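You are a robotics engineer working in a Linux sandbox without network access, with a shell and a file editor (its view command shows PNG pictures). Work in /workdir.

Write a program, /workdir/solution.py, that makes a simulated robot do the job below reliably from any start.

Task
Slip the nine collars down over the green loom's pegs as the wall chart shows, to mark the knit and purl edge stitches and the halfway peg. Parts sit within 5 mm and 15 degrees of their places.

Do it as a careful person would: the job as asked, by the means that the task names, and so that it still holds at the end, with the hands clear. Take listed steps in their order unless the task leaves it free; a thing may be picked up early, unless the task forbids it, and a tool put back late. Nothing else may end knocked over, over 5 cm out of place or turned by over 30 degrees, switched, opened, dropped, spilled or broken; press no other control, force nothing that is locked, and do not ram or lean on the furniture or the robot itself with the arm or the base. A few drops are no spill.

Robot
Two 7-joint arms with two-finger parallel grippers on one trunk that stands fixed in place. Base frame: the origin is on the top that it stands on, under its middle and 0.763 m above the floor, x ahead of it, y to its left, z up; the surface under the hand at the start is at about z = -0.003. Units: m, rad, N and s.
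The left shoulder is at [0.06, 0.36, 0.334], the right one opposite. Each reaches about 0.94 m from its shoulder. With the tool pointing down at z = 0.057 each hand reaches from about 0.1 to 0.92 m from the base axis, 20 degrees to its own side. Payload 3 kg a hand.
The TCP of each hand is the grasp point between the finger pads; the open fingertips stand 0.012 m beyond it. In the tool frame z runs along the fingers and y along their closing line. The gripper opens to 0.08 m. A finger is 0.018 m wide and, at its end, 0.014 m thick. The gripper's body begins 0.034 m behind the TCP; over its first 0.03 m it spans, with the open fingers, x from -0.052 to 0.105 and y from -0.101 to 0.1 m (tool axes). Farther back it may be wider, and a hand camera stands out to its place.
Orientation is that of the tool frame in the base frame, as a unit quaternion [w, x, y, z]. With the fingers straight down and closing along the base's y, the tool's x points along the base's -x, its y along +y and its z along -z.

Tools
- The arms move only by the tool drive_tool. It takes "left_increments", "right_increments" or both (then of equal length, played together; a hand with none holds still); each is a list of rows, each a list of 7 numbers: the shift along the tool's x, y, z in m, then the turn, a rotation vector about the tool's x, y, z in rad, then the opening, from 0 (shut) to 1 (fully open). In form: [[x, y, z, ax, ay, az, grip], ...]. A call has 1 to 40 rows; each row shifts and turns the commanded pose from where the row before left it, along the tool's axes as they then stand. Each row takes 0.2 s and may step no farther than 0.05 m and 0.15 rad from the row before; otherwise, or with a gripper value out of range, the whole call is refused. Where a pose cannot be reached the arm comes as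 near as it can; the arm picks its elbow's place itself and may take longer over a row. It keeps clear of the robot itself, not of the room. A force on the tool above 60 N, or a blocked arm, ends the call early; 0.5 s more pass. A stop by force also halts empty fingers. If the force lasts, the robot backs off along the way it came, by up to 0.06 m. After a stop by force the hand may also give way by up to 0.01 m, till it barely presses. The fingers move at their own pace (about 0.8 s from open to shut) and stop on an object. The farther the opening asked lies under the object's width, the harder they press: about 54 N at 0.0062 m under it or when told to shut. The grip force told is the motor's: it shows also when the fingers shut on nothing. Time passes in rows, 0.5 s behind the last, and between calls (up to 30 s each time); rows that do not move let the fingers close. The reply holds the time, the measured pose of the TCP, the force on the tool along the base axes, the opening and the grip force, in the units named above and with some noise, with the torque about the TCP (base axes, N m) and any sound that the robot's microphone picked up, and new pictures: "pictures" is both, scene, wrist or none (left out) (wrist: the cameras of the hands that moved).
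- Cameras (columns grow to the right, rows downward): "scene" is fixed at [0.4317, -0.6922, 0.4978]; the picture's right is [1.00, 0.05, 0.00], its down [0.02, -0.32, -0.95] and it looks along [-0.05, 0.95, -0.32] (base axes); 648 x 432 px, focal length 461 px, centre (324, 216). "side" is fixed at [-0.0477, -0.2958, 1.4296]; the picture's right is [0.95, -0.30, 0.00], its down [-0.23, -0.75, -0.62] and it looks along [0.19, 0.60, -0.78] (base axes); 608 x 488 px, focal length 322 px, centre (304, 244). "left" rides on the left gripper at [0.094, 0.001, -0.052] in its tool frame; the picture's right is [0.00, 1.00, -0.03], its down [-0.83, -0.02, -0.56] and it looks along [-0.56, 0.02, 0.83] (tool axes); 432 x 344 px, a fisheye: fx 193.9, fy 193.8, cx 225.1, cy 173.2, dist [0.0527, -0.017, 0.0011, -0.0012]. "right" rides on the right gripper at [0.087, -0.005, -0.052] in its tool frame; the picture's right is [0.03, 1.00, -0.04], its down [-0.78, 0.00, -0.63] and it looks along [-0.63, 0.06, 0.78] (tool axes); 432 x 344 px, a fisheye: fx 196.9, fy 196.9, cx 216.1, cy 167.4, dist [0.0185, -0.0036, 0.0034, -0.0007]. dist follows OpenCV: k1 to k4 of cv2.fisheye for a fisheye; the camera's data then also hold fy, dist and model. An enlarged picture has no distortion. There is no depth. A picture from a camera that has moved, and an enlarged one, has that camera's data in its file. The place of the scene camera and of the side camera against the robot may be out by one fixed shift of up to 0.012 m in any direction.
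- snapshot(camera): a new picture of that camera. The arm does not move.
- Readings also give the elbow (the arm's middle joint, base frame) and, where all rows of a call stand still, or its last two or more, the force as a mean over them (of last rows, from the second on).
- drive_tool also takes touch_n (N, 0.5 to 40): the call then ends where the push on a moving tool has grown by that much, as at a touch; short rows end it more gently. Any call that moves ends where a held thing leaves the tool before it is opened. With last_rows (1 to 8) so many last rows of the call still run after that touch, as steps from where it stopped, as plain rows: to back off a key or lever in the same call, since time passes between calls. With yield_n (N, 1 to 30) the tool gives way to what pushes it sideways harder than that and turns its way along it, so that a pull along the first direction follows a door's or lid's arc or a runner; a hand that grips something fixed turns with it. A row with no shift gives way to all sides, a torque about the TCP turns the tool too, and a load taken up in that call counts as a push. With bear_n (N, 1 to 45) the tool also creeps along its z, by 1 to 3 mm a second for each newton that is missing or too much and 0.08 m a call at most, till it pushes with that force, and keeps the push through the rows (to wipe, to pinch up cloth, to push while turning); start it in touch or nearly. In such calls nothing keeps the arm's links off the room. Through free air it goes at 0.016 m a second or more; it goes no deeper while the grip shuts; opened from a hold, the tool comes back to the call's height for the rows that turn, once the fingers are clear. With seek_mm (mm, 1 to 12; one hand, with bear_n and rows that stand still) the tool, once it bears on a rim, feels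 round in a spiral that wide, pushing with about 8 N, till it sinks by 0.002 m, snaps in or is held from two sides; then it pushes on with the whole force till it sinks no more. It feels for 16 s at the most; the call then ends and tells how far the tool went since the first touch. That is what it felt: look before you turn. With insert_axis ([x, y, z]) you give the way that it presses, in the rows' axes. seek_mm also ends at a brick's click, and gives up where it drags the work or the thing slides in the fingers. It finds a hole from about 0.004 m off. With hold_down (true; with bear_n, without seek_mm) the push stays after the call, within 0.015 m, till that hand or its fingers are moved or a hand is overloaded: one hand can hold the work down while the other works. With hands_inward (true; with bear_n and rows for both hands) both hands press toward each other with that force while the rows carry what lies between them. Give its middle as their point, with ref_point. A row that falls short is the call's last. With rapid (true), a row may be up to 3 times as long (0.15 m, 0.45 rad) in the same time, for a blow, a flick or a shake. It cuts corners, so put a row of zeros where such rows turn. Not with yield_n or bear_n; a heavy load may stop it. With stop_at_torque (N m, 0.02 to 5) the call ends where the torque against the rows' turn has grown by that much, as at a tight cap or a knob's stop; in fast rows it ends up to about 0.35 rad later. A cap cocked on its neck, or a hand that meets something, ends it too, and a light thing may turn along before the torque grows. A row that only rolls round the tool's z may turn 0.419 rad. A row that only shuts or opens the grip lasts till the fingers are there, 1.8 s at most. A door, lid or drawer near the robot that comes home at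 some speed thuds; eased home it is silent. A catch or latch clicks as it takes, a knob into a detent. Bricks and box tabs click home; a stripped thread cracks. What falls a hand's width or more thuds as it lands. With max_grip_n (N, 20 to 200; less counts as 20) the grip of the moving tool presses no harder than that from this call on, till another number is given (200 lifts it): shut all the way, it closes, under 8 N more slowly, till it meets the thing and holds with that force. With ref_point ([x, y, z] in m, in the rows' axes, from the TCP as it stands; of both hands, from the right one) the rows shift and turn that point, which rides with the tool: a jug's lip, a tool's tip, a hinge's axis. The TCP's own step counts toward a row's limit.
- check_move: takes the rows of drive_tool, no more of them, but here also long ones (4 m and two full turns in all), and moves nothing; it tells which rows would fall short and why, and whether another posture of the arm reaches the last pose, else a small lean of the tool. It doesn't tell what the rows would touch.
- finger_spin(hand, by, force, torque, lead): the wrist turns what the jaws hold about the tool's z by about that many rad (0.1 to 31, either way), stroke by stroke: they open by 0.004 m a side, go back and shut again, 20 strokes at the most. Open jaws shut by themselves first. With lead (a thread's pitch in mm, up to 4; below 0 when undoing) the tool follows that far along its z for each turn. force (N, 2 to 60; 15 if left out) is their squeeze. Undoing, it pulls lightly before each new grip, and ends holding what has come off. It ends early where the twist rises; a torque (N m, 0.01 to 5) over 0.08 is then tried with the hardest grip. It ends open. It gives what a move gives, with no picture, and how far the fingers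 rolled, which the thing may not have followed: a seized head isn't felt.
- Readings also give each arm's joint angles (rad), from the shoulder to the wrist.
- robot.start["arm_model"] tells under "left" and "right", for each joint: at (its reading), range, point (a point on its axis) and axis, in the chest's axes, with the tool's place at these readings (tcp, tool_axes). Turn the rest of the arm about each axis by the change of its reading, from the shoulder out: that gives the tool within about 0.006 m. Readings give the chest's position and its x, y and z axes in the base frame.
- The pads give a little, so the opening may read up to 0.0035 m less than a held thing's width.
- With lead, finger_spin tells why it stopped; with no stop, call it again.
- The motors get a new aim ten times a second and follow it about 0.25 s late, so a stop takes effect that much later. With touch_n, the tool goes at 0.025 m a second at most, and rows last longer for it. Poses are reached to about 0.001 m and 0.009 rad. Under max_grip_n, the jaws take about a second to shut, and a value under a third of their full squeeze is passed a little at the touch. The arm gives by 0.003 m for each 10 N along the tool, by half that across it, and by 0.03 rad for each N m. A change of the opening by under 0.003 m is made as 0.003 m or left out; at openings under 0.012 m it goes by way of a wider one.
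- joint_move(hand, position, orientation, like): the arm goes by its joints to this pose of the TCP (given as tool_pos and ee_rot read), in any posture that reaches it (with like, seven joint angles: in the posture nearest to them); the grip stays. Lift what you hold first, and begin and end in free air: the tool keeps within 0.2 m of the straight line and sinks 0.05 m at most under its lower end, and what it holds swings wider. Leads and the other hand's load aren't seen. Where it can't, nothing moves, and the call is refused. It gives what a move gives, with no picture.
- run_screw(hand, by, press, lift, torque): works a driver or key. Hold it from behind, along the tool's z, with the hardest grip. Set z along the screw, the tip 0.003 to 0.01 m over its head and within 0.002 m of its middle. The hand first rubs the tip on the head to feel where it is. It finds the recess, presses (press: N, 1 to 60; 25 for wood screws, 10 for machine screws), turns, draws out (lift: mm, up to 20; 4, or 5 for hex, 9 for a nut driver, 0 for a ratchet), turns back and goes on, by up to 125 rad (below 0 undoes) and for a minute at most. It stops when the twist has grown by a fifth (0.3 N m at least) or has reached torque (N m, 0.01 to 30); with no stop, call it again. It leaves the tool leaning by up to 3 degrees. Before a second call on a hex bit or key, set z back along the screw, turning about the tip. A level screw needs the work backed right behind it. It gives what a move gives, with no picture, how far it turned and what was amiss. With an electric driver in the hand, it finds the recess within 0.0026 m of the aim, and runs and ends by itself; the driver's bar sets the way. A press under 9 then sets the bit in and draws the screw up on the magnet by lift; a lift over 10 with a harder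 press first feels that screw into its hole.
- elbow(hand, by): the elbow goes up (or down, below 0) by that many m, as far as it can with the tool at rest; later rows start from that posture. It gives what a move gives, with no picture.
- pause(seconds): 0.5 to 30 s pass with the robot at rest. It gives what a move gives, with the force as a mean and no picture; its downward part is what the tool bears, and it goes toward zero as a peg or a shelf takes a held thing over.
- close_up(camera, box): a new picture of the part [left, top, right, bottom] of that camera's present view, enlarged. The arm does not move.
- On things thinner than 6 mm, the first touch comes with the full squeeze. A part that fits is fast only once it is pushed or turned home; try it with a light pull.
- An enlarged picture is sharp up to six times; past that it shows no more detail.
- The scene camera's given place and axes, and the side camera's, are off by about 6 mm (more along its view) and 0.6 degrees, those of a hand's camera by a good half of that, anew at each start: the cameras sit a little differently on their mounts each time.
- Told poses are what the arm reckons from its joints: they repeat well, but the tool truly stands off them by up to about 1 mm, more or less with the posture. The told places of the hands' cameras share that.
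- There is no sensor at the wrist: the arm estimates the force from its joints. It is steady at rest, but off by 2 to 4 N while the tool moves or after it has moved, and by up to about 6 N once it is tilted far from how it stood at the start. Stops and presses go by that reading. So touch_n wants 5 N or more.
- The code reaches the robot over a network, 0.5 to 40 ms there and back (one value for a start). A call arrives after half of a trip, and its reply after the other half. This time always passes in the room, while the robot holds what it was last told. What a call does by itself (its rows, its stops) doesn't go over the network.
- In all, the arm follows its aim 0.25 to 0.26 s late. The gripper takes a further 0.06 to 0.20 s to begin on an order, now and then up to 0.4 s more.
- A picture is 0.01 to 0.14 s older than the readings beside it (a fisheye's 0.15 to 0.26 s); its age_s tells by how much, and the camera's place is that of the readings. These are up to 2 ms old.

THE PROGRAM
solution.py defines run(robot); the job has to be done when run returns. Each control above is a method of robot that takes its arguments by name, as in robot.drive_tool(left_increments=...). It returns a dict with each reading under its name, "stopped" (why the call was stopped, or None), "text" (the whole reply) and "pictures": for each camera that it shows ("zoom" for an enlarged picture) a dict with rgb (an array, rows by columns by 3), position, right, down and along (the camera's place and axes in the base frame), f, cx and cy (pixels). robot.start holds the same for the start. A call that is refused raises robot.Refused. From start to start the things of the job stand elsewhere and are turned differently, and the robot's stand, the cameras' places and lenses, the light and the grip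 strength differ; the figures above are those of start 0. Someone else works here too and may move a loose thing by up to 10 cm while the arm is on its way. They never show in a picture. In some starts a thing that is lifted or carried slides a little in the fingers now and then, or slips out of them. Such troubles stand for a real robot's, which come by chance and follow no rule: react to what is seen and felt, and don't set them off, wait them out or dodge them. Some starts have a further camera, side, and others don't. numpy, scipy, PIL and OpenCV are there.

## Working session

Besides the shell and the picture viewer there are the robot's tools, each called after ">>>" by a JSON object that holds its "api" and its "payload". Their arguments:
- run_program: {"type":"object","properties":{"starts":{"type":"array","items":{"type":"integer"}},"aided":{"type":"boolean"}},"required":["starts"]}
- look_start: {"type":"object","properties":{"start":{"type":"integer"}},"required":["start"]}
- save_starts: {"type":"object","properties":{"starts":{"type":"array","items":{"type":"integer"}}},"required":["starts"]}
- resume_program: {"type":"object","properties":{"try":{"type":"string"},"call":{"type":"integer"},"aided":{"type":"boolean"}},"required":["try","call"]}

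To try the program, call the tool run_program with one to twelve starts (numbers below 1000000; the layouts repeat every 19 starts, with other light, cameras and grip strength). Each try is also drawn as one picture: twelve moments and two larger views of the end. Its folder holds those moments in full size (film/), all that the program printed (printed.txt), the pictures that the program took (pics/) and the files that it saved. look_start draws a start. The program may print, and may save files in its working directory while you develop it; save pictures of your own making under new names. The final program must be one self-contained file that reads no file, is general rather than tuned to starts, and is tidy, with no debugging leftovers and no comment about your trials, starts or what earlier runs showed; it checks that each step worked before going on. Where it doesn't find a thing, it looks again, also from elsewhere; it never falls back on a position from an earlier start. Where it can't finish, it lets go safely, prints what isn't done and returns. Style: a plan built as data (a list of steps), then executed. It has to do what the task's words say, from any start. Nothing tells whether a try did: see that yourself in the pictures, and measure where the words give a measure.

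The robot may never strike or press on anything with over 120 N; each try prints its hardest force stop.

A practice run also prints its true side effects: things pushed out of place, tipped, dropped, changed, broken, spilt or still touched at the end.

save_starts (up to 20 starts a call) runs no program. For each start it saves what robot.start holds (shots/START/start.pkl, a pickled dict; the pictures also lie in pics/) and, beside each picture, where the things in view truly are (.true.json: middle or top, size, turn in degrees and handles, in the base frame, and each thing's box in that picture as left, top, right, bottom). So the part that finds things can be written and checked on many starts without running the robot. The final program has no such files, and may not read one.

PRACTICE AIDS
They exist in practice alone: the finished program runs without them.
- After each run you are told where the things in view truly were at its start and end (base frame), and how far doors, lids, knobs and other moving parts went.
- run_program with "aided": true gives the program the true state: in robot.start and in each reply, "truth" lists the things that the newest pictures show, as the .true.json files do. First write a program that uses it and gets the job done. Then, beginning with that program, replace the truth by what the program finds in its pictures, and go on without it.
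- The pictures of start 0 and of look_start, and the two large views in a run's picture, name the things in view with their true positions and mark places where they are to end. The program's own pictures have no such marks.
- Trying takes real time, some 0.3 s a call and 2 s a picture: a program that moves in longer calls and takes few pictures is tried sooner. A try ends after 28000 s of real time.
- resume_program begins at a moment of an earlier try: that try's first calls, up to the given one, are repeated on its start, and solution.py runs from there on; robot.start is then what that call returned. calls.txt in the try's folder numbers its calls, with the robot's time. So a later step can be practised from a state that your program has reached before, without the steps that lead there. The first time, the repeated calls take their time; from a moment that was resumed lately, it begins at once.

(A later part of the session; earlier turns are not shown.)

>>> {"api": "run_program", "payload": {"starts": [0,2,5,9,10,13,16,17]}}

```text
start 0: the program ran to its end; ended at 1553 s after 1149 calls; force stops 0; side effects: none; picture: runs/053_start0/film.png
truly, at the start (base frame, m): serpentine knitting loom middle [0.339, 0.183, 0.013], turned -81.0 degrees; knit peg collar middle [0.226, 0.078, 0.012], turned 89.0 degrees; purl peg collar middle [0.147, 0.13, 0.0], turned -6.0 degrees; knit peg collar middle [0.222, 0.029, 0.012], turned -7.0 degrees; purl peg collar middle [0.184, 0.086, 0.012], turned 100.0 degrees; knit peg collar middle [0.194, 0.048, 0.012], turned 84.0 degrees; purl peg collar middle [0.229, 0.002, 0.012], turned -58.0 degrees; knit peg collar middle [0.186, -0.049, 0.0], turned -114.0 degrees; purl peg collar middle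 [0.173, -0.02, 0.0], turned 167.0 degrees; halfway peg collar middle [0.203, -0.013, 0.012], turned 157.0 degrees; bead jar lid middle [0.702, -0.048, 0.086], turned -54.0 degrees; crochet hook middle [0.563, 0.048, -0.001], turned -92.0 degrees; bead jar middle [0.702, -0.048, 0.043], turned -54.0 degrees; crochet hook middle [0.617, 0.095, 0.001], turned -86.0 degrees; notions dish middle [0.706, 0.051, 0.013], turned -81.0 degrees; hook pot middle [0.688, 0.175, 0.041], turned -93.0 degrees
truly, at the end (base frame, m): serpentine knitting loom middle [0.336, 0.182, 0.013], turned -81.0 degrees; knit peg collar middle [0.226, 0.078, 0.012], turned 89.0 degrees; knit peg collar middle [0.221, 0.029, 0.012], turned -7.0 degrees; knit peg collar middle [0.194, 0.048, 0.012], turned 84.0 degrees; purl peg collar middle [0.229, 0.002, 0.012], turned -58.0 degrees; knit peg collar middle [0.186, -0.049, 0.0], turned -114.0 degrees; purl peg collar middle [0.173, -0.02, 0.0], turned 167.0 degrees; halfway peg collar middle [0.378, 0.236, 0.011], turned -137.0 degrees; crochet hook middle [0.563, 0.048, -0.001], turned -92.0 degrees; crochet hook middle [0.617, 0.095, 0.001], turned -86.0 degrees; pencil middle [0.636, 0.236, 0.001], turned 12.0 degrees; hook pot middle [0.688, 0.175, 0.041], turned -93.0 degrees; collar stand middle [0.21, 0.029, 0.007], turned -79.0 degrees; lamp remote middle [0.502, -0.137, 0.003], turned -83.0 degrees; lamp key middle [0.503, -0.142, 0.009], slid to -0.0 (shut 0.0, open 0.001); bead jar lid middle [0.702, -0.048, 0.086], turned -54.0 degrees
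truly, parts that move: lamp key slides from 0 (shut) to 1 (open) mm: -0 at the start, -0 to -0 on the way, -0 at the end; spot key slides from 0 (shut) to 1 (open) mm: -0 at the start, -0 to -0 on the way, -0 at the end; reset key slides from 0 (shut) to 1 (open) mm: -0 at the start, -0 to -0 on the way, -0 at the end; count key slides from 0 (shut) to 1 (open) mm: -0 at the start, -0 to -0 on the way, -0 at the end; yarn scale tare button slides from 0 (shut) to 2 (open) mm: -0 at the start, -0 to -0 on the way, -0 at the end
Setback (halfway collar on peg 69): the collar does not show between the fingers
Setback (halfway collar on peg 69): the fingers do not feel the collar
Setback (halfway collar on peg 69): the loom had to be moved away from the collar
Setback (halfway collar on peg 69): something lies where the loom was to go
Setback (halfway collar on peg 69): the loom had to be moved away from the collar
Setback (halfway collar on peg 69): the fingers do not feel the collar
Setback (halfway collar on peg 69): the collar has moved between the fingers
[False, True, True, True] {69: 'orange'}

start 2: the program ran to its end; ended at 1337 s after 1020 calls; force stops 0; side effects: none; picture: runs/053_start2/film.png
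truly, at the start (base frame, m): serpentine knitting loom middle [0.354, 0.109, 0.015], turned -84.0 degrees; knit peg collar middle [0.204, 0.004, 0.014], turned 2.0 degrees; purl peg collar middle [0.208, 0.046, 0.014], turned 47.0 degrees; knit peg collar middle [0.25, -0.011, 0.014], turned 67.0 degrees; purl peg collar middle [0.224, -0.115, 0.014], turned 119.0 degrees; knit peg collar middle [0.232, -0.089, 0.014], turned -10.0 degrees; purl peg collar middle [0.202, -0.028, 0.014], turned 152.0 degrees; knit peg collar middle [0.254, -0.069, 0.014], turned -102.0 degrees; purl peg collar middle [0.223, -0.052, 0.014], turned -163.0 degrees; halfway peg collar middle [0.254, -0.044, 0.014], turned 111.0 degrees; leftover yarn middle [0.657, -0.312, 0.016]; bead jar lid middle [0.77, -0.143, 0.086], turned -54.0 degrees; spot key middle [0.511, -0.204, 0.01], slid to -0.0 (shut 0.0, open 0.001); lamp key middle [0.516, -0.183, 0.01], slid to -0.0 (shut 0.0, open 0.001); lamp remote middle [0.516, -0.178, 0.003], turned -103.0 degrees; bead jar middle [0.77, -0.143, 0.044], turned -54.0 degrees
truly, at the end (base frame, m): serpentine knitting loom middle [0.36, 0.107, 0.015], turned -84.0 degrees; knit peg collar middle [0.205, 0.003, 0.014], turned 2.0 degrees; purl peg collar middle [0.209, 0.046, 0.014], turned 47.0 degrees; knit peg collar middle [0.251, -0.012, 0.014], turned 67.0 degrees; purl peg collar middle [0.225, -0.116, 0.014], turned 119.0 degrees; knit peg collar middle [0.233, -0.089, 0.014], turned -10.0 degrees; purl peg collar middle [0.203, -0.029, 0.014], turned 152.0 degrees; knit peg collar middle [0.255, -0.07, 0.014], turned -101.0 degrees; purl peg collar middle [0.224, -0.053, 0.014], turned -163.0 degrees; halfway peg collar middle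 [0.408, 0.163, 0.012], turned 131.0 degrees; crochet hook middle [0.589, 0.018, 0.0], turned -79.0 degrees; crochet hook middle [0.625, 0.009, 0.001], turned -88.0 degrees; pencil middle [0.652, 0.144, 0.001], turned 15.0 degrees; hook pot middle [0.696, 0.08, 0.041], turned -86.0 degrees; collar stand middle [0.236, -0.03, 0.009], turned -83.0 degrees; pattern sheet middle [0.627, 0.309, -0.003], its own corners [[0.535, 0.4, -0.003], [0.572, 0.193, -0.003], [0.718, 0.219, -0.003], [0.681, 0.426, -0.003]], 100% lying open
truly, parts that move: spot key slides from 0 (shut) to 1 (open) mm: -0 at the start, -0 to -0 on the way, -0 at the end; lamp key slides from 0 (shut) to 1 (open) mm: -0 at the start, -0 to -0 on the way, -0 at the end; yarn scale tare button slides from 0 (shut) to 2 (open) mm: -0 at the start, -0 to -0 on the way, -0 at the end; count key slides from 0 (shut) to 1 (open) mm: -0 at the start, -0 to -0 on the way, -0 at the end; winder spindle turns from 0 (shut) to 360 (open) degrees: 0 at the start, 0 to 0 on the way, 0 at the end
Setback (halfway collar on peg 69): the collar has moved between the fingers
Setback (halfway collar on peg 69): the fingers do not feel the collar
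Setback (halfway collar on peg 69): the loom had to be moved away from the collar
Setback (halfway collar on peg 69): the fingers do not feel the collar
Setback (halfway collar on peg 69): the loom had to be moved away from the collar
Setback (halfway collar on peg 69): the fingers do not feel the collar
Setback (halfway collar on peg 69): the collar does not show between the fingers
[False, True, True, True] {69: 'orange'}

start 5: the program ran to its end; ended at 748 s after 597 calls; force stops 0; side effects: none; picture: runs/053_start5/film.png
truly, at the start (base frame, m): serpentine knitting loom middle [0.35, 0.056, 0.016], turned -89.0 degrees; bead jar lid middle [0.673, -0.23, 0.089], turned -133.0 degrees; bead jar middle [0.673, -0.23, 0.046], turned -133.0 degrees; pencil middle [0.633, 0.071, 0.004], turned -2.0 degrees; leftover yarn middle [0.626, -0.4, 0.018]; lamp key middle [0.518, -0.22, 0.012], slid to -0.0 (shut 0.0, open 0.001); pattern sheet middle [0.63, 0.23, 0.0], its own corners [[0.547, 0.328, 0.0], [0.566, 0.119, 0.0], [0.714, 0.133, 0.0], [0.694, 0.342, 0.0]], 100% lying open; spot key middle [0.499, -0.231, 0.012], slid to -0.0 (shut 0.0, open 0.001); lamp remote middle [0.522, -0.216, 0.006], turned -148.0 degrees; hook pot middle [0.715, -0.009, 0.046], turned -90.0 degrees; crochet hook middle [0.557, -0.053, 0.003], turned -87.0 degrees; notions dish middle [0.682, -0.126, 0.015], turned -82.0 degrees; crochet hook middle [0.604, -0.069, 0.004], turned -93.0 degrees; winder spindle middle [0.665, -0.564, 0.08], turned to 0.0 degrees (shut 0.0, open 360.0); coil stitch marker middle [0.3, -0.026, 0.011], turned -89.0 degrees; yarn cake middle [0.521, -0.603, 0.028], turned 146.0 degrees
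truly, at the end (base frame, m): serpentine knitting loom middle [0.345, 0.056, 0.016], turned -89.0 degrees; halfway peg collar middle [0.394, 0.103, 0.014], turned 71.0 degrees; pencil middle [0.633, 0.071, 0.004], turned -2.0 degrees; crochet hook middle [0.557, -0.053, 0.003], turned -87.0 degrees; pattern sheet middle [0.63, 0.23, 0.0], its own corners [[0.547, 0.328, 0.0], [0.566, 0.119, 0.0], [0.714, 0.133, 0.0], [0.694, 0.342, 0.0]], 100% lying open; crochet hook middle [0.604, -0.069, 0.004], turned -93.0 degrees; hook pot middle [0.715, -0.009, 0.046], turned -90.0 degrees; collar stand middle [0.234, -0.075, 0.01], turned -76.0 degrees; notions dish middle [0.682, -0.126, 0.015], turned -82.0 degrees; lamp remote middle [0.522, -0.216, 0.006], turned -148.0 degrees; spot key middle [0.499, -0.231, 0.012], slid to -0.0 (shut 0.0, open 0.001); yarn needle middle [0.299, 0.442, 0.002], turned -46.0 degrees; loom hook middle [0.25, 0.418, 0.005], turned -28.0 degrees; bead jar lid middle [0.673, -0.23, 0.089], turned -133.0 degrees; yarn scale middle [0.331, -0.619, 0.009], turned -80.0 degrees; yarn scale tare button middle [0.255, -0.688, 0.019], slid to -0.0 (shut 0.0, open 0.002)
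truly, parts that move: lamp key slides from 0 (shut) to 1 (open) mm: -0 at the start, -0 to -0 on the way, -0 at the end; spot key slides from 0 (shut) to 1 (open) mm: -0 at the start, -0 to -0 on the way, -0 at the end; winder spindle turns from 0 (shut) to 360 (open) degrees: 0 at the start, 0 to 0 on the way, 0 at the end; count key slides from 0 (shut) to 1 (open) mm: -0 at the start, -0 to -0 on the way, -0 at the end; yarn scale tare button slides from 0 (shut) to 2 (open) mm: -0 at the start, -0 to -0 on the way, -0 at the end
Setback (halfway collar on peg 69): the collar has moved between the fingers
Setback (halfway collar on peg 69): stopped in row 12 (left hand): the held thing left the tool; the commanded pose is now the measured one
Setback (halfway collar on peg 69): the loom had to be moved away from the collar
Setback (halfway collar on peg 69): the collar does not show between the fingers
[False, True, True, True] {69: 'orange'}

start 9: the program ran to its end; ended at 812 s after 561 calls; force stops 0; side effects: none; picture: runs/053_start9/film.png
truly, at the start (base frame, m): serpentine knitting loom middle [0.335, 0.245, 0.009], turned -81.0 degrees; knit peg collar middle [0.201, 0.142, 0.008], turned -64.0 degrees; purl peg collar middle [0.254, 0.071, 0.008], turned 17.0 degrees; knit peg collar middle [0.232, 0.145, 0.008], turned 128.0 degrees; purl peg collar middle [0.207, 0.054, 0.008], turned 156.0 degrees; knit peg collar middle [0.216, 0.079, 0.008], turned 124.0 degrees; purl peg collar middle [0.247, 0.105, 0.008], turned 112.0 degrees; knit peg collar middle [0.191, 0.198, 0.008], turned 121.0 degrees; purl peg collar middle [0.161, 0.162, -0.003], turned -78.0 degrees; halfway peg collar middle [0.19, 0.115, 0.008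], turned 48.0 degrees; lamp key middle [0.472, -0.054, 0.004], slid to -0.0 (shut 0.0, open 0.001); bead jar lid middle [0.719, 0.003, 0.08], turned -82.0 degrees; lamp remote middle [0.475, -0.05, -0.003], turned -132.0 degrees; spot key middle [0.458, -0.07, 0.004], slid to -0.0 (shut 0.0, open 0.001); bead jar middle [0.719, 0.003, 0.037], turned -82.0 degrees; crochet hook middle [0.569, 0.191, -0.006], turned -82.0 degrees
truly, at the end (base frame, m): serpentine knitting loom middle [0.337, 0.243, 0.009], turned -81.0 degrees; knit peg collar middle [0.201, 0.142, 0.008], turned -64.0 degrees; purl peg collar middle [0.254, 0.071, 0.008], turned 17.0 degrees; knit peg collar middle [0.232, 0.145, 0.008], turned 128.0 degrees; purl peg collar middle [0.207, 0.054, 0.008], turned 156.0 degrees; knit peg collar middle [0.216, 0.079, 0.008], turned 124.0 degrees; purl peg collar middle [0.247, 0.105, 0.008], turned 112.0 degrees; knit peg collar middle [0.191, 0.199, 0.008], turned 121.0 degrees; purl peg collar middle [0.161, 0.162, -0.003], turned -78.0 degrees; halfway peg collar middle [0.384, 0.303, 0.007], turned 50.0 degrees; crochet hook middle [0.569, 0.191, -0.006], turned -82.0 degrees; lamp remote middle [0.475, -0.05, -0.003], turned -132.0 degrees; crochet hook middle [0.623, 0.176, -0.005], turned -92.0 degrees; collar stand middle [0.22, 0.125, 0.003], turned -77.0 degrees; pencil middle [0.598, 0.315, -0.005], turned 11.0 degrees; hook pot middle [0.692, 0.242, 0.042], turned -78.0 degrees
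truly, parts that move: lamp key slides from 0 (shut) to 1 (open) mm: -0 at the start, -0 to -0 on the way, -0 at the end; spot key slides from 0 (shut) to 1 (open) mm: -0 at the start, -0 to -0 on the way, -0 at the end; reset key slides from 0 (shut) to 1 (open) mm: -0 at the start, -0 to -0 on the way, -0 at the end; count key slides from 0 (shut) to 1 (open) mm: -0 at the start, -0 to -0 on the way, -0 at the end
Setback (halfway collar on peg 69): the collar does not show between the fingers
Setback (halfway collar on peg 69): the arm fell short
Setback (halfway collar on peg 69): the loom had to be moved away from the collar
Setback (halfway collar on peg 69): the collar has moved between the fingers
[False, True, True, True] {69: 'orange'}

start 10: the program ran to its end; ended at 1588 s after 1228 calls; force stops 12, the hardest at 187 N; side effects: none; picture: runs/053_start10/film.png
truly, at the start (base frame, m): serpentine knitting loom middle [0.364, 0.027, 0.014], turned -79.0 degrees; knit peg collar middle [0.247, -0.023, 0.013], turned 172.0 degrees; purl peg collar middle [0.247, -0.058, 0.013], turned 85.0 degrees; knit peg collar middle [0.275, -0.054, 0.013], turned 94.0 degrees; purl peg collar middle [0.217, -0.175, 0.0], turned 119.0 degrees; knit peg collar middle [0.253, -0.138, 0.013], turned 146.0 degrees; purl peg collar middle [0.279, -0.123, 0.013], turned 5.0 degrees; knit peg collar middle [0.254, -0.089, 0.013], turned -27.0 degrees; purl peg collar middle [0.262, -0.168, 0.013], turned -39.0 degrees; halfway peg collar middle [0.284, -0.153, 0.013], turned 8.0 degrees; ring stitch marker middle [0.357, -0.317, -0.004], turned -35.0 degrees; ring stitch marker middle [0.33, -0.311, -0.004], turned -28.0 degrees; knitted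 swatch middle [0.402, -0.44, 0.0], its own corners [[0.282, -0.368, 0.0], [0.322, -0.55, 0.001], [0.515, -0.509, 0.0], [0.475, -0.326, 0.0]], 100% lying open; coil stitch marker middle [0.292, -0.279, -0.004], turned -110.0 degrees; ring stitch marker middle [0.286, -0.344, -0.004], turned -93.0 degrees; oval stitch marker middle [0.279, -0.282, -0.004], turned -81.0 degrees
truly, at the end (base frame, m): serpentine knitting loom middle [0.34, 0.061, 0.02], turned -79.0 degrees; knit peg collar middle [0.247, -0.023, 0.013], turned 172.0 degrees; purl peg collar middle [0.247, -0.058, 0.013], turned 85.0 degrees; knit peg collar middle [0.275, -0.054, 0.013], turned 94.0 degrees; purl peg collar middle [0.217, -0.175, 0.0], turned 119.0 degrees; knit peg collar middle [0.253, -0.138, 0.013], turned 146.0 degrees; purl peg collar middle [0.279, -0.123, 0.013], turned 5.0 degrees; knit peg collar middle [0.254, -0.09, 0.013], turned -27.0 degrees; purl peg collar middle [0.262, -0.168, 0.013], turned -39.0 degrees; crochet hook middle [0.555, -0.005, -0.002], turned -61.0 degrees; pencil middle [0.616, 0.105, -0.001], turned 21.0 degrees; pattern sheet middle [0.61, 0.249, -0.004], its own corners [[0.511, 0.33, -0.004], [0.567, 0.128, -0.004], [0.71, 0.167, -0.004], [0.653, 0.37, -0.004]], 100% lying open; hook pot middle [0.727, 0.073, 0.047], turned -116.0 degrees; collar stand middle [0.258, -0.094, 0.008], turned -83.0 degrees; crochet hook middle [0.66, -0.095, 0.0], turned -101.0 degrees; loom hook middle [0.213, 0.354, 0.001], turned 38.0 degrees
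truly, parts that move: yarn scale tare button slides from 0 (shut) to 2 (open) mm: -0 at the start, -0 to -0 on the way, -0 at the end
Setback (halfway collar on peg 69): the collar does not show between the fingers
Setback (halfway collar on peg 69): something lies where the loom was to go
Setback (halfway collar on peg 69): the fingers do not feel the collar
Setback (halfway collar on peg 69): something lies where the loom was to go
Setback (halfway collar on peg 69): the fingers do not feel the collar
Setback (halfway collar on peg 69): the loom had to be moved away from the collar
Setback (halfway collar on peg 69): the collar has moved between the fingers
Setback (halfway collar on peg 69): the fingers do not feel the collar
Setback (loom back in its place): something lies where the loom was to go
Setback (loom back in its place): something lies where the loom was to go
Setback (loom back in its place): something lies where the loom was to go
Setback (loom back in its place): something lies where the loom was to go
[False, False, False, True] {}

start 13: the program ran to its end; ended at 1314 s after 932 calls; force stops 2, the hardest at 127 N; side effects: none; picture: runs/053_start13/film.png
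truly, at the start (base frame, m): serpentine knitting loom middle [0.394, 0.033, 0.012], turned -97.0 degrees; bead jar lid middle [0.683, -0.318, 0.083], turned -137.0 degrees; bead jar middle [0.683, -0.318, 0.041], turned -137.0 degrees; notions dish middle [0.744, -0.219, 0.01], turned -74.0 degrees; lamp key middle [0.492, -0.28, 0.007], slid to -0.0 (shut 0.0, open 0.001); lamp remote middle [0.495, -0.276, 0.0], turned -139.0 degrees; spot key middle [0.475, -0.294, 0.007], slid to -0.0 (shut 0.0, open 0.001); crochet hook middle [0.637, -0.149, -0.002], turned -101.0 degrees; leftover yarn middle [0.646, -0.469, 0.013]; pattern sheet middle [0.707, 0.165, -0.006], its own corners [[0.639, 0.274, -0.006], [0.627, 0.064, -0.006], [0.774, 0.055, -0.006], [0.787, 0.265, -0.006]], 100% lying open; pencil middle [0.688, 0.012, -0.002], turned -1.0 degrees; crochet hook middle [0.59, -0.114, -0.003], turned -101.0 degrees; hook pot middle [0.743, -0.058, 0.043], turned -94.0 degrees; coil stitch marker middle [0.33, -0.044, 0.006], turned -97.0 degrees; winder spindle middle [0.62, -0.626, 0.074], turned to 0.0 degrees (shut 0.0, open 360.0); loom hook middle [0.353, 0.397, 0.0], turned -25.0 degrees
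truly, at the end (base frame, m): serpentine knitting loom middle [0.397, 0.031, 0.019], turned -98.0 degrees; knit peg collar middle [0.236, 0.013, 0.01], turned 81.0 degrees; purl peg collar middle [0.276, -0.025, 0.01], turned -48.0 degrees; knit peg collar middle [0.241, -0.038, 0.01], turned -169.0 degrees; purl peg collar middle [0.261, -0.052, 0.01], turned 55.0 degrees; knit peg collar middle [0.254, -0.116, 0.01], turned -80.0 degrees; purl peg collar middle [0.214, -0.057, 0.01], turned -176.0 degrees; knit peg collar middle [0.219, -0.138, 0.01], turned 34.0 degrees; purl peg collar middle [0.228, -0.086, 0.01], turned -23.0 degrees; pencil middle [0.688, 0.012, -0.002], turned -1.0 degrees; collar stand middle [0.243, -0.066, 0.006], turned -97.0 degrees; pattern sheet middle [0.707, 0.165, -0.006], its own corners [[0.639, 0.274, -0.006], [0.627, 0.064, -0.006], [0.774, 0.055, -0.006], [0.787, 0.265, -0.006]], 100% lying open; crochet hook middle [0.59, -0.114, -0.003], turned -101.0 degrees; loom hook middle [0.353, 0.397, 0.0], turned -25.0 degrees; crochet hook middle [0.637, -0.149, -0.002], turned -101.0 degrees; hook pot middle [0.743, -0.058, 0.043], turned -94.0 degrees
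truly, parts that move: lamp key slides from 0 (shut) to 1 (open) mm: -0 at the start, -0 to -0 on the way, -0 at the end; spot key slides from 0 (shut) to 1 (open) mm: -0 at the start, -0 to -0 on the way, -0 at the end; winder spindle turns from 0 (shut) to 360 (open) degrees: 0 at the start, 0 to 0 on the way, 0 at the end; reset key slides from 0 (shut) to 1 (open) mm: -0 at the start, -0 to -0 on the way, -0 at the end; count key slides from 0 (shut) to 1 (open) mm: -0 at the start, -0 to -0 on the way, -0 at the end; notions box lid turns from 0 (shut) to 115 (open) degrees: -0 at the start, -0 to -0 on the way, -0 at the end; yarn scale tare button slides from 0 (shut) to 2 (open) mm: -0 at the start, -0 to -0 on the way, -0 at the end
Setback (halfway collar on peg 69): the collar has moved between the fingers
Setback (halfway collar on peg 69): the fingers do not feel the collar
Setback (halfway collar on peg 69): the collar has moved between the fingers
Setback (halfway collar on peg 69): something lies where the loom was to go
Setback (halfway collar on peg 69): no loose orange collar is in sight and in reach
Setback (halfway collar on peg 69): no loose orange collar is in sight and in reach
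Setback (halfway collar on peg 69): no loose orange collar is in sight and in reach
Setback (halfway collar on peg 69): no loose orange collar is in sight and in reach
[False, False, True, True] {}

start 16: the program ran to its end; ended at 1448 s after 1074 calls; force stops 0; side effects: none; picture: runs/053_start16/film.png
truly, at the start (base frame, m): serpentine knitting loom middle [0.416, 0.029, 0.012], turned -96.0 degrees; knit peg collar middle [0.242, -0.026, 0.011], turned 166.0 degrees; purl peg collar middle [0.238, -0.05, 0.011], turned 119.0 degrees; knit peg collar middle [0.206, -0.067, 0.0], turned -14.0 degrees; purl peg collar middle [0.252, -0.083, 0.011], turned -173.0 degrees; knit peg collar middle [0.248, -0.142, 0.011], turned -143.0 degrees; knit peg collar middle [0.276, -0.037, 0.011], turned -128.0 degrees; purl peg collar middle [0.239, -0.11, 0.011], turned 22.0 degrees; halfway peg collar middle [0.279, -0.113, 0.011], turned 142.0 degrees; bead jar lid middle [0.697, -0.313, 0.085], turned -96.0 degrees; spot key middle [0.515, -0.318, 0.009], slid to -0.0 (shut 0.0, open 0.001); lamp key middle [0.51, -0.296, 0.009], slid to -0.0 (shut 0.0, open 0.001); lamp remote middle [0.508, -0.292, 0.002], turned -78.0 degrees; bead jar middle [0.697, -0.313, 0.043], turned -96.0 degrees; crochet hook middle [0.571, -0.159, -0.001], turned -85.0 degrees; leftover yarn middle [0.645, -0.491, 0.015]
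truly, at the end (base frame, m): serpentine knitting loom middle [0.42, 0.028, 0.012], turned -96.0 degrees; knit peg collar middle [0.242, -0.026, 0.011], turned 166.0 degrees; purl peg collar middle [0.238, -0.05, 0.011], turned 119.0 degrees; knit peg collar middle [0.206, -0.067, 0.0], turned -14.0 degrees; purl peg collar middle [0.252, -0.083, 0.011], turned -173.0 degrees; knit peg collar middle [0.248, -0.142, 0.011], turned -143.0 degrees; purl peg collar middle [0.219, 0.013, 0.0], turned -21.0 degrees; knit peg collar middle [0.276, -0.037, 0.011], turned -128.0 degrees; purl peg collar middle [0.239, -0.11, 0.011], turned 22.0 degrees; halfway peg collar middle [0.474, 0.068, 0.01], turned 126.0 degrees; pattern sheet middle [0.702, 0.152, -0.004], its own corners [[0.633, 0.26, -0.004], [0.624, 0.05, -0.004], [0.771, 0.043, -0.004], [0.781, 0.253, -0.004]], 100% lying open; collar stand middle [0.253, -0.08, 0.007], turned -89.0 degrees; loom hook middle [0.368, 0.384, 0.002], turned -15.0 degrees; pencil middle [0.688, -0.026, 0.0], turned 9.0 degrees; crochet hook middle [0.571, -0.159, -0.001], turned -85.0 degrees; crochet hook middle [0.634, -0.14, 0.0], turned -101.0 degrees
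truly, parts that move: spot key slides from 0 (shut) to 1 (open) mm: -0 at the start, -0 to -0 on the way, -0 at the end; lamp key slides from 0 (shut) to 1 (open) mm: -0 at the start, -0 to -0 on the way, -0 at the end; notions box lid turns from 0 (shut) to 115 (open) degrees: -0 at the start, -0 to -0 on the way, -0 at the end; count key slides from 0 (shut) to 1 (open) mm: -0 at the start, -0 to -0 on the way, -0 at the end
Setback (halfway collar on peg 69): the collar has moved between the fingers
Setback (halfway collar on peg 69): something lies where the loom was to go
Setback (halfway collar on peg 69): the loom had to be moved away from the collar
Setback (halfway collar on peg 69): the collar does not show between the fingers
Setback (halfway collar on peg 69): the loom had to be moved away from the collar
[False, True, True, True] {69: 'orange'}

start 17: the program ran to its end; ended at 1459 s after 1021 calls; force stops 0; side effects: none; picture: runs/053_start17/film.png
truly, at the start (base frame, m): serpentine knitting loom middle [0.345, 0.077, 0.01], turned -82.0 degrees; knit peg collar middle [0.248, -0.099, 0.009], turned -108.0 degrees; purl peg collar middle [0.186, -0.062, -0.004], turned -89.0 degrees; knit peg collar middle [0.189, -0.022, -0.004], turned 84.0 degrees; purl peg collar middle [0.246, 0.041, 0.009], turned -142.0 degrees; knit peg collar middle [0.234, -0.045, 0.009], turned -68.0 degrees; purl peg collar middle [0.178, 0.01, -0.004], turned -82.0 degrees; knit peg collar middle [0.261, -0.064, 0.009], turned 151.0 degrees; purl peg collar middle [0.218, 0.017, 0.009], turned 125.0 degrees; halfway peg collar middle [0.233, -0.076, 0.009], turned -120.0 degrees; bead jar lid middle [0.718, -0.166, 0.081], turned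 -99.0 degrees; bead jar middle [0.718, -0.166, 0.038], turned -99.0 degrees; lamp key middle [0.499, -0.245, 0.004], slid to -0.0 (shut 0.0, open 0.001); lamp remote middle [0.501, -0.24, -0.002], turned -124.0 degrees; spot key middle [0.487, -0.263, 0.004], slid to -0.0 (shut 0.0, open 0.001); pattern sheet middle [0.609, 0.288, -0.008], its own corners [[0.515, 0.375, -0.008], [0.56, 0.17, -0.008], [0.704, 0.202, -0.008], [0.659, 0.407, -0.008]], 100% lying open
truly, at the end (base frame, m): serpentine knitting loom middle [0.346, 0.075, 0.01], turned -82.0 degrees; knit peg collar middle [0.248, -0.099, 0.009], turned -108.0 degrees; purl peg collar middle [0.186, -0.062, -0.004], turned -89.0 degrees; knit peg collar middle [0.189, -0.022, -0.004], turned 84.0 degrees; purl peg collar middle [0.245, 0.04, 0.009], turned -142.0 degrees; knit peg collar middle [0.234, -0.045, 0.009], turned -68.0 degrees; purl peg collar middle [0.178, 0.01, -0.004], turned -82.0 degrees; knit peg collar middle [0.261, -0.064, 0.009], turned 152.0 degrees; purl peg collar middle [0.218, 0.017, 0.009], turned 125.0 degrees; halfway peg collar middle [0.313, 0.083, -0.003], turned 158.0 degrees; crochet hook middle [0.583, -0.005, -0.005], turned -77.0 degrees; pencil middle [0.634, 0.169, -0.004], turned 8.0 degrees; crochet hook middle [0.623, 0.004, -0.004], turned -67.0 degrees; hook pot middle [0.69, 0.056, 0.037], turned -98.0 degrees; pattern sheet middle [0.609, 0.288, -0.008], its own corners [[0.515, 0.375, -0.008], [0.56, 0.17, -0.008], [0.704, 0.202, -0.008], [0.659, 0.407, -0.008]], 100% lying open; collar stand middle [0.239, -0.039, 0.003], turned -73.0 degrees
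truly, parts that move: lamp key slides from 0 (shut) to 1 (open) mm: -0 at the start, -0 to -0 on the way, -0 at the end; spot key slides from 0 (shut) to 1 (open) mm: -0 at the start, -0 to -0 on the way, -0 at the end; count key slides from 0 (shut) to 1 (open) mm: -0 at the start, -0 to -0 on the way, -0 at the end; yarn scale tare button slides from 0 (shut) to 2 (open) mm: -0 at the start, -0 to -0 on the way, -0 at the end
Setback (halfway collar on peg 69): the collar has moved between the fingers
Setback (halfway collar on peg 69): the fingers do not feel the collar
Setback (halfway collar on peg 69): the loom had to be moved away from the collar
Setback (halfway collar on peg 69): something lies where the loom was to go
Setback (halfway collar on peg 69): something lies where the loom was to go
Setback (halfway collar on peg 69): the arm fell short
Setback (halfway collar on peg 69): the loom had to be moved away from the collar
Setback (halfway collar on peg 69): the fingers do not feel the collar
[False, False, True, True] {}
```

```bash
cd /workdir; cp solution_v3.py solution.py; python3 dev/brief.py runs/053* | grep -v "survey $" | sed -E 's/ lo[0-9.]+,-?[01](\/[0-9]+N)?//g' | cut -c1-170
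```

```text
== runs/053_start0 (225, 222)
14 o (203,-13,12) mer1.6 g9.8:10.3/3 mh.2,.1,.83 g9.8:10.3/0! DROP [327.08 190.06] >69 [F] mh.9,.3,.39 DOWN0.0 
57 o (328,186,3) mer-18.9 [F] g8.1:8.4/0! g7.8:8.6/0! g8.0:7.3/0! g7.4:6.5/0! 
105 MOVE [18. -6.  0.] g25.7:30.5/44! 
152 MOVE [-39.36 -21.24   0.  ] [F] g25.8:30.5/43! lo0.5,9/43N STOP  the force on the tool c lo0.6,9/43N STOP  the force on the tool c 
183 oL (326,185,2) mer-19.8 g8.1:8.4/0! g7.8:8.4/0! g8.0:7.0/1 DOWN0.84 
218 MOVE [ -1.28 -32.45   0.  ] loom1.7 g25.7:30.8/42! 
246 oL (327,185,1) mer1.0 lo0.7,2 g9.8:9.7/3 DOWN0.84 
259 oL (323,-72,1) mer3.5 g9.8:10.0/2 DOWN0.84 loom2.2 
274 o (336,-99,1) mer4.0 [F] g9.8:10.0/0! g9.5:9.7/0! g9.7:9.5/0! g9.1:8.9/0! 
301 o (243,-106,1) mer3.9 g9.8:10.0/2 STOP  the held thing left the mh.6,.0,.95 g9.8:10.0/0! DROP [405.12 127.58] >69 [F] mh-1.1,.6,.69 DOWN0.0 
328 oL (409,125,5) mer-20.2 STOP  the force on the tool c g8.1:8.9/4 DOWN0.0 loom3.2 
343 o (397,54,1) mer4.0 g9.8:10.3/3 mh.2,.0,.97 >69 mh.2,.0,.98 dr0.6  5:0.4 
359 MOVE [-17.98  38.95  -0.  ] g25.8:30.5/42! 
== runs/053_start10 (206, 231)
14 o (284,-154,12) mer-0.0 g11.3:11.3/3 mh-.4,.0,.97 g11.3:11.3/0! DROP [386.65  19.49] >69 [F] mh4.8,.0,.32 DOWN0.0 
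59 MOVE [42. -9.  0.] [F] g29.2:34.4/40! lo0.5,8/40N STOP  the force on the tool c lo0.6,7/40N STOP  the force on the tool c 
90 oL (383,22,1) mer-19.2 [F] g9.4:9.7/0! g9.0:9.2/0! g9.2:8.6/0! g8.6:9.5/0! 
132 MOVE [24.63 27.44  0.  ] [F] g29.3:34.4/40! lo0.4,9/41N STOP  the force on the tool c0/40N STOP  the force on the tool c 
163 oL (383,21,2) mer-18.8 [F] g9.4:9.0/0! g9.0:8.2/0! g9.2:10.1/0! g8.6:8.2/0! 
205 MOVE [-17.41  39.32   0.  ] g29.3:34.4/40! 
233 oL (383,23,1) mer-2.0 STOP  the force on the tool c g11.3:11.3/1 DOWN0.84 
246 oL (404,-58,0) mer3.7 g11.3:11.5/1 DOWN0.84 
260 o (415,-24,-0) mer4.0 g11.3:11.1/3 mh.3,.0,.98 g11.3:11.1/0! DROP [386.55  52.79] >69 [F] mh-2.2,.2,.53 DOWN0.0 
286 oL (390,52,2) mer-18.9 [F] g9.4:10.1/0! g9.0:10.1/0! g9.2:9.9/0! g8.6:7.8/0! 
305 MOVE [ 17.53 -38.62  -0.  ] [F] g29.2:34.4/41!0/41N STOP  the force on the tool c lo0.4,9/40N STOP  the force on the tool c lo0.4,9/40N STOP  the force on the tool c 
332 MOVE [ 17.84 -38.82  -0.  ] [F] lo0.6,2 STOP  the force on the tool c g29.2:34.4/39! lo0.8,4/40N STOP  the force on the tool p lo0.2,4/41N STOP  the force on the tool
360 MOVE [ 18.16 -39.13  -0.  ] [F] g29.2:34.7/39! lo0.5,3/40N STOP  the force on the tool c lo1.6,3/40N lo0.6,4/40N STOP  the force on the tool c 
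386 MOVE [ 17.62 -39.64  -0.  ] [F] STOP  the force on the tool c g29.3:34.7/40! lo1.8,2/41N lo0.8,3/41N STOP  the force on the tool c lo1.1,3/40N STOP  the force on the 
== runs/053_start13 (230, 244)
14 o (258,-85,10) mer3.9 g10.5:10.6/27 mh-.1,.0,.99 g10.5:10.6/0! DROP [400.76  28.44] >69 [F] mh5.0,.5,.44 DOWN0.0 
40 oL (402,28,3) mer-19.9 g8.7:9.2/4 DOWN0.84 loom3.5 
54 o (413,-61,-3) mer4.0 [F] g10.5:10.1/0! g10.2:10.1/0! g10.4:10.1/0! g9.8:10.1/0! 
79 o (424,-133,-2) mer4.0 lo0.5,2 g10.5:10.6/1 mh-.1,.0,.97 g10.5:10.6/0! DROP [370.96  47.23] >69 [F] mh1.5,.5,.46 DOWN0.0 
134 MOVE [-9. 42.  0.] [F] loom2.2 g27.4:32.3/30! lo4.2,8/30N lo2.3,6/30N STOP  the force on the tool p lo0.4,5/30N STOP  the force on the tool c 
180 survey (none208) 
== runs/053_start16 (217, 201)
14 o (279,-113,11) mer2.0 g9.6:9.5/2! g9.2:9.5/2 mh.2,.0,.94 g9.2:8.8/0! DROP [448.82  14.53] >69 [F] mh-2.1,.5,.65 DOWN0.0 
63 MOVE [-42.  -9.   0.] [F] g25.3:29.7/50! lo0.7,9/51N STOP  the force on the tool c lo0.3,7/51N STOP  the force on the tool c 
116 MOVE [15.14 26.9   0.  ] g25.3:30.1/51! 
144 oL (450,9,0) mer2.1 lo0.7,2 g9.6:9.8/4 DOWN0.84 (none154) 
168 oL (289,108,0) mer3.8 g9.6:9.8/8 DOWN0.84 loom3.0 
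184 o (328,100,0) mer3.8 g9.6:9.8/3 mh.5,.0,.92 g9.6:9.5/0! DROP [448.97  42.54] >69 [F] mh-3.1,.0,.27 DOWN0.0 
210 oL (445,45,2) mer-20.5 g8.0:8.8/0! g7.6:7.3/0! g7.8:8.8/1 DOWN0.0 
229 oL (445,46,1) mer-21.5 g8.0:8.8/0! g7.6:7.7/1 DOWN0.84 (none241) 
247 oL (445,45,1) mer-20.3 g8.0:8.8/0! g7.6:8.0/1 DOWN0.84 
274 MOVE [-57.72 -35.97   0.  ] loom3.7 g25.3:29.7/39! 
302 oL (446,47,1) mer-0.8 g5.9:6.3/8 DOWN0.0 STOP  the held thing left the 
315 oL (359,106,1) mer3.8 g9.6:9.8/2 DOWN0.84 loom2.6 
329 o (344,135,-0) mer4.0 g9.6:9.8/2 mh.2,.0,.98 >69 mh.2,.0,.90 dr0.1  4:0.5 
345 MOVE [41.45  9.49 -0.  ] loom1.7 g25.3:30.1/50! 
== runs/053_start17 (223, 232)
14 o (233,-77,8) mer2.9 g11.2:12.0/3 mh-.4,.0,.98 g11.2:11.0/0! DROP [313.24  87.7 ] >69 [F] mh-5.0,.5,.77 DOWN0.0 
40 oL (313,86,1) mer-18.7 [F] g9.3:8.6/0! g8.9:9.2/0! g9.1:8.4/0! g8.5:9.0/0! 
51 survey (none71) 
88 MOVE [ 9. -6.  0.] g28.9:34.2/26! 
139 MOVE [ 2.8  33.01  0.  ] [F] g28.9:34.2/25!0/26N STOP  the force on the tool c0/26N STOP  the force on the tool c 
190 MOVE [ -6.11 -33.02   0.  ] [F] g28.9:34.2/26! lo0.3,9/26N STOP  the force on the tool c lo0.1,8/26N STOP  the force on the tool c 
208 survey STOP the arm fell short 
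265 MOVE [-8.77  5.91  0.  ] g29.0:34.2/26! 
293 oL (312,83,-2) mer-20.3 [F] g9.2:9.0/0! g8.9:8.0/0! g9.1:9.8/0! g8.5:7.6/0! 
== runs/053_start2 (225, 170)
14 o (254,-44,12) mer3.9 g10.8:11.6/24 mh-1.5,.0,.90 g10.8:10.7/0! DROP [387.03  96.66] >69 [F] mh-3.6,.4,.67 DOWN0.0 
40 oL (391,95,2) mer-19.0 [F] STOP  the force on the tool c g8.9:9.6/0! g8.6:9.3/0! g8.8:8.7/0! g8.2:7.5/0! 
91 MOVE [-3.  0.  0.] g28.1:33.1/57! 
119 oL (391,94,3) mer-19.5 g9.0:9.6/0! g8.6:9.6/1 DOWN0.84 
136 oL (392,92,7) mer-19.1 [F] g9.0:9.0/1! g8.6:8.1/0! g8.8:9.6/0! g8.2:7.2/0! 
180 MOVE [ 8.64 39.41  0.  ] g28.1:33.1/57! 
208 oL (391,94,2) mer3.8 g10.8:11.3/0 DOWN0.84 
223 oL (391,93,2) mer3.8 [F] lo0.1,2 STOP  the force on the tool c g10.8:10.7/0! g10.5:10.7/0! g10.7:10.7/0! g10.1:9.3/0! 
247 oL (422,28,2) mer3.9 g10.8:11.3/2 DOWN0.84 
261 o (338,-114,0) mer4.0 g10.8:11.0/2 mh-.4,.0,.89 g10.8:11.0/0! DROP [388.39 141.11] >69 [F] mh-4.7,.0,.27 DOWN0.0 
287 oL (389,141,5) mer-18.9 g9.0:9.6/7 DOWN0.84 
301 o (158,143,0) mer4.0 g10.8:11.0/2 mh-.6,.0,.98 >69 mh-.8,.0,.99 dr0.6  1:0.5 
317 MOVE [ -6.56 -39.18  -0.  ] g28.1:33.1/57! 
== runs/053_start5 (194, 122)
14 o (260,-86,15) mer-0.8 g9.8:10.0/3 mh.8,.1,.90 g9.8:10.0/0! DROP [306.66  74.98] >69 [F] mh-1.3,.3,.43 DOWN0.0 
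59 MOVE [42.  9.  0.] [F] g25.8:31.5/17! STOP  the held thing left the lo0.4,21 STOP  the force on the tool c 
107 MOVE [-10.22 -30.46   0.  ] g25.9:31.2/16! lo0.7,2/17N STOP  the force on the tool c lo0.7,2/17N STOP  the force on the tool c 
139 o (312,72,3) mer2.0 lo0.7,3 STOP  the force on the tool c g9.8:10.0/1 mh-.6,.1,.87 g9.8:10.0/0! DROP [356.88  15.25] >69 [F] mh3.4,.3,.38 DOWN0.0 
166 oL (368,13,9) mer-23.3 g8.1:9.2/3 DOWN0.0 
180 o (370,-74,3) mer4.0 g9.8:10.5/3 mh-.6,.0,.99 >69 mh-.5,.0,.94 dr0.5 STOP  the held thing left the  5:0.5 5:0.4 
197 MOVE [ 5.89 30.09 -0.  ] g25.8:31.0/17! 
== runs/053_start9 (218, 95)
14 o (190,115,8) mer3.9 g11.2:11.2/1 mh-.1,.1,.91 g11.2:11.4/0! DROP [386.68 225.47] >69 [F] mh4.4,.6,.42 DOWN0.0 
27 survey [F] STOP the arm fell short 
67 MOVE [ 9. 33.  0.] g29.0:34.3/26! 
96 oL (386,229,-4) mer0.6 g11.2:11.2/2 DOWN0.84 loom1.5 
110 o (388,161,-5) mer4.0 g11.2:11.4/2 mh.0,.0,.99 g11.2:11.4/0! DROP [382.07 267.12] >69 [F] mh-5.0,.4,.69 DOWN0.0 
137 oL (383,266,-0) mer-18.2 g9.3:10.0/3 DOWN0.84 
150 oL (323,5,-4) mer3.8 g11.2:11.5/2 DOWN0.84 
165 o (327,2,-6) mer4.0 g11.2:11.7/2 mh-.9,.0,.98 >69 mh-.9,.0,.85 dr0.1  4:0.6 
181 MOVE [ -9.05 -32.89  -0.  ] loom1.5 g29.0:34.3/27! 
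```

```bash
cd /workdir && cmp solution.py solution_v3.py && echo same; ls; ls runs | tail -30; wc -l src/*.py; diff -r src src_v3
```

```text
same
dev
pics
runs
shots
solution.py
solution_v3.py
src
src_v1
src_v2
src_v3
start0
summ.py
v
048_start111
048_start112
048_start113
048_start114
048_start115
048_start116
048_start117
048_start118
048_start119
049_start120
049_start121
049_start122
049_start123
049_start124
049_start125
049_start126
049_start127
049_start128
049_start129
050_start124
051_start124
052_start124
053_start0
053_start10
053_start13
053_start16
053_start17
053_start2
053_start5
053_start9
  258 src/p1_base.py
  237 src/p2_arm.py
  210 src/p3_loom.py
  185 src/p4_collars.py
   74 src/p5_grasp.py
  560 src/p6_job.py
 1524 total
diff -r src/p5_grasp.py src_v3/p5_grasp.py
13d12
<     firm: bool = True
59,74d57
< 
< 
< def plan_pinch(arm, collar, z, *around):
<     """A grasp of what a collar between the rails shows above the height z, or None.
< 
<     It either brings the collar out or squeezes it through to the table.
<     """
<     if collar.centre[2] + collar.half_height < z + 1 * MM:
<         return None
<     top = Collar(collar.centre, UP, 0.85 * collar.scale)
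<     top.centre = at_height(collar.centre, z - TIP_LIFT + top.half_height)
<     grasp = plan_grasp(arm, top, *around)
<     if not grasp or grasp.merit < -4 * MM:
<         return None
<     span = collar.extent(heading(grasp.yaw + np.pi / 2))
<     return replace(grasp, span=span, merit=grasp.merit - 20 * MM, firm=False)
diff -r src/p6_job.py src_v3/p6_job.py
60,61c60,61
<         """Whether the collar lies down in the loom's slot or close beside the loom."""
<         low = collar.centre[2] < self.loom.table_z + 14 * MM
---
>         """Whether the collar lies on the table in the loom's slot or close beside the loom."""
>         low = collar.centre[2] < self.loom.table_z + 12 * MM
281,285c281,282
<         around = self.obstacles(collar), offsets, arm.bearing(collar.centre)
<         grasp = plan_grasp(arm, collar, *around, avoided)
<         if grasp or avoided or not self.loom.around(collar.centre, 20 * MM):
<             return grasp
<         return plan_pinch(arm, collar, self.loom.rails[0, 2], *around)
---
>         return plan_grasp(arm, collar, self.obstacles(collar), offsets, arm.bearing(collar.centre),
>                           avoided)
428c425
<             if arm.lower(tcp + shift) > 2 * MM and arm.lower(tcp + shift, pace=1 * MM) > 2 * MM:
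---
>             if arm.lower(tcp + shift) > 2 * MM:
471,472c468
<             grasp = self.grasp_for(self.arm, collar)
<             if not grasp:
---
>             if not self.grasp_for(self.arm, collar):
475c471
<             if not collar.upright or not grasp.firm or self.arm.strain(head) > 0.04:
---
>             if not collar.upright or self.arm.strain(head) > 0.04:
```

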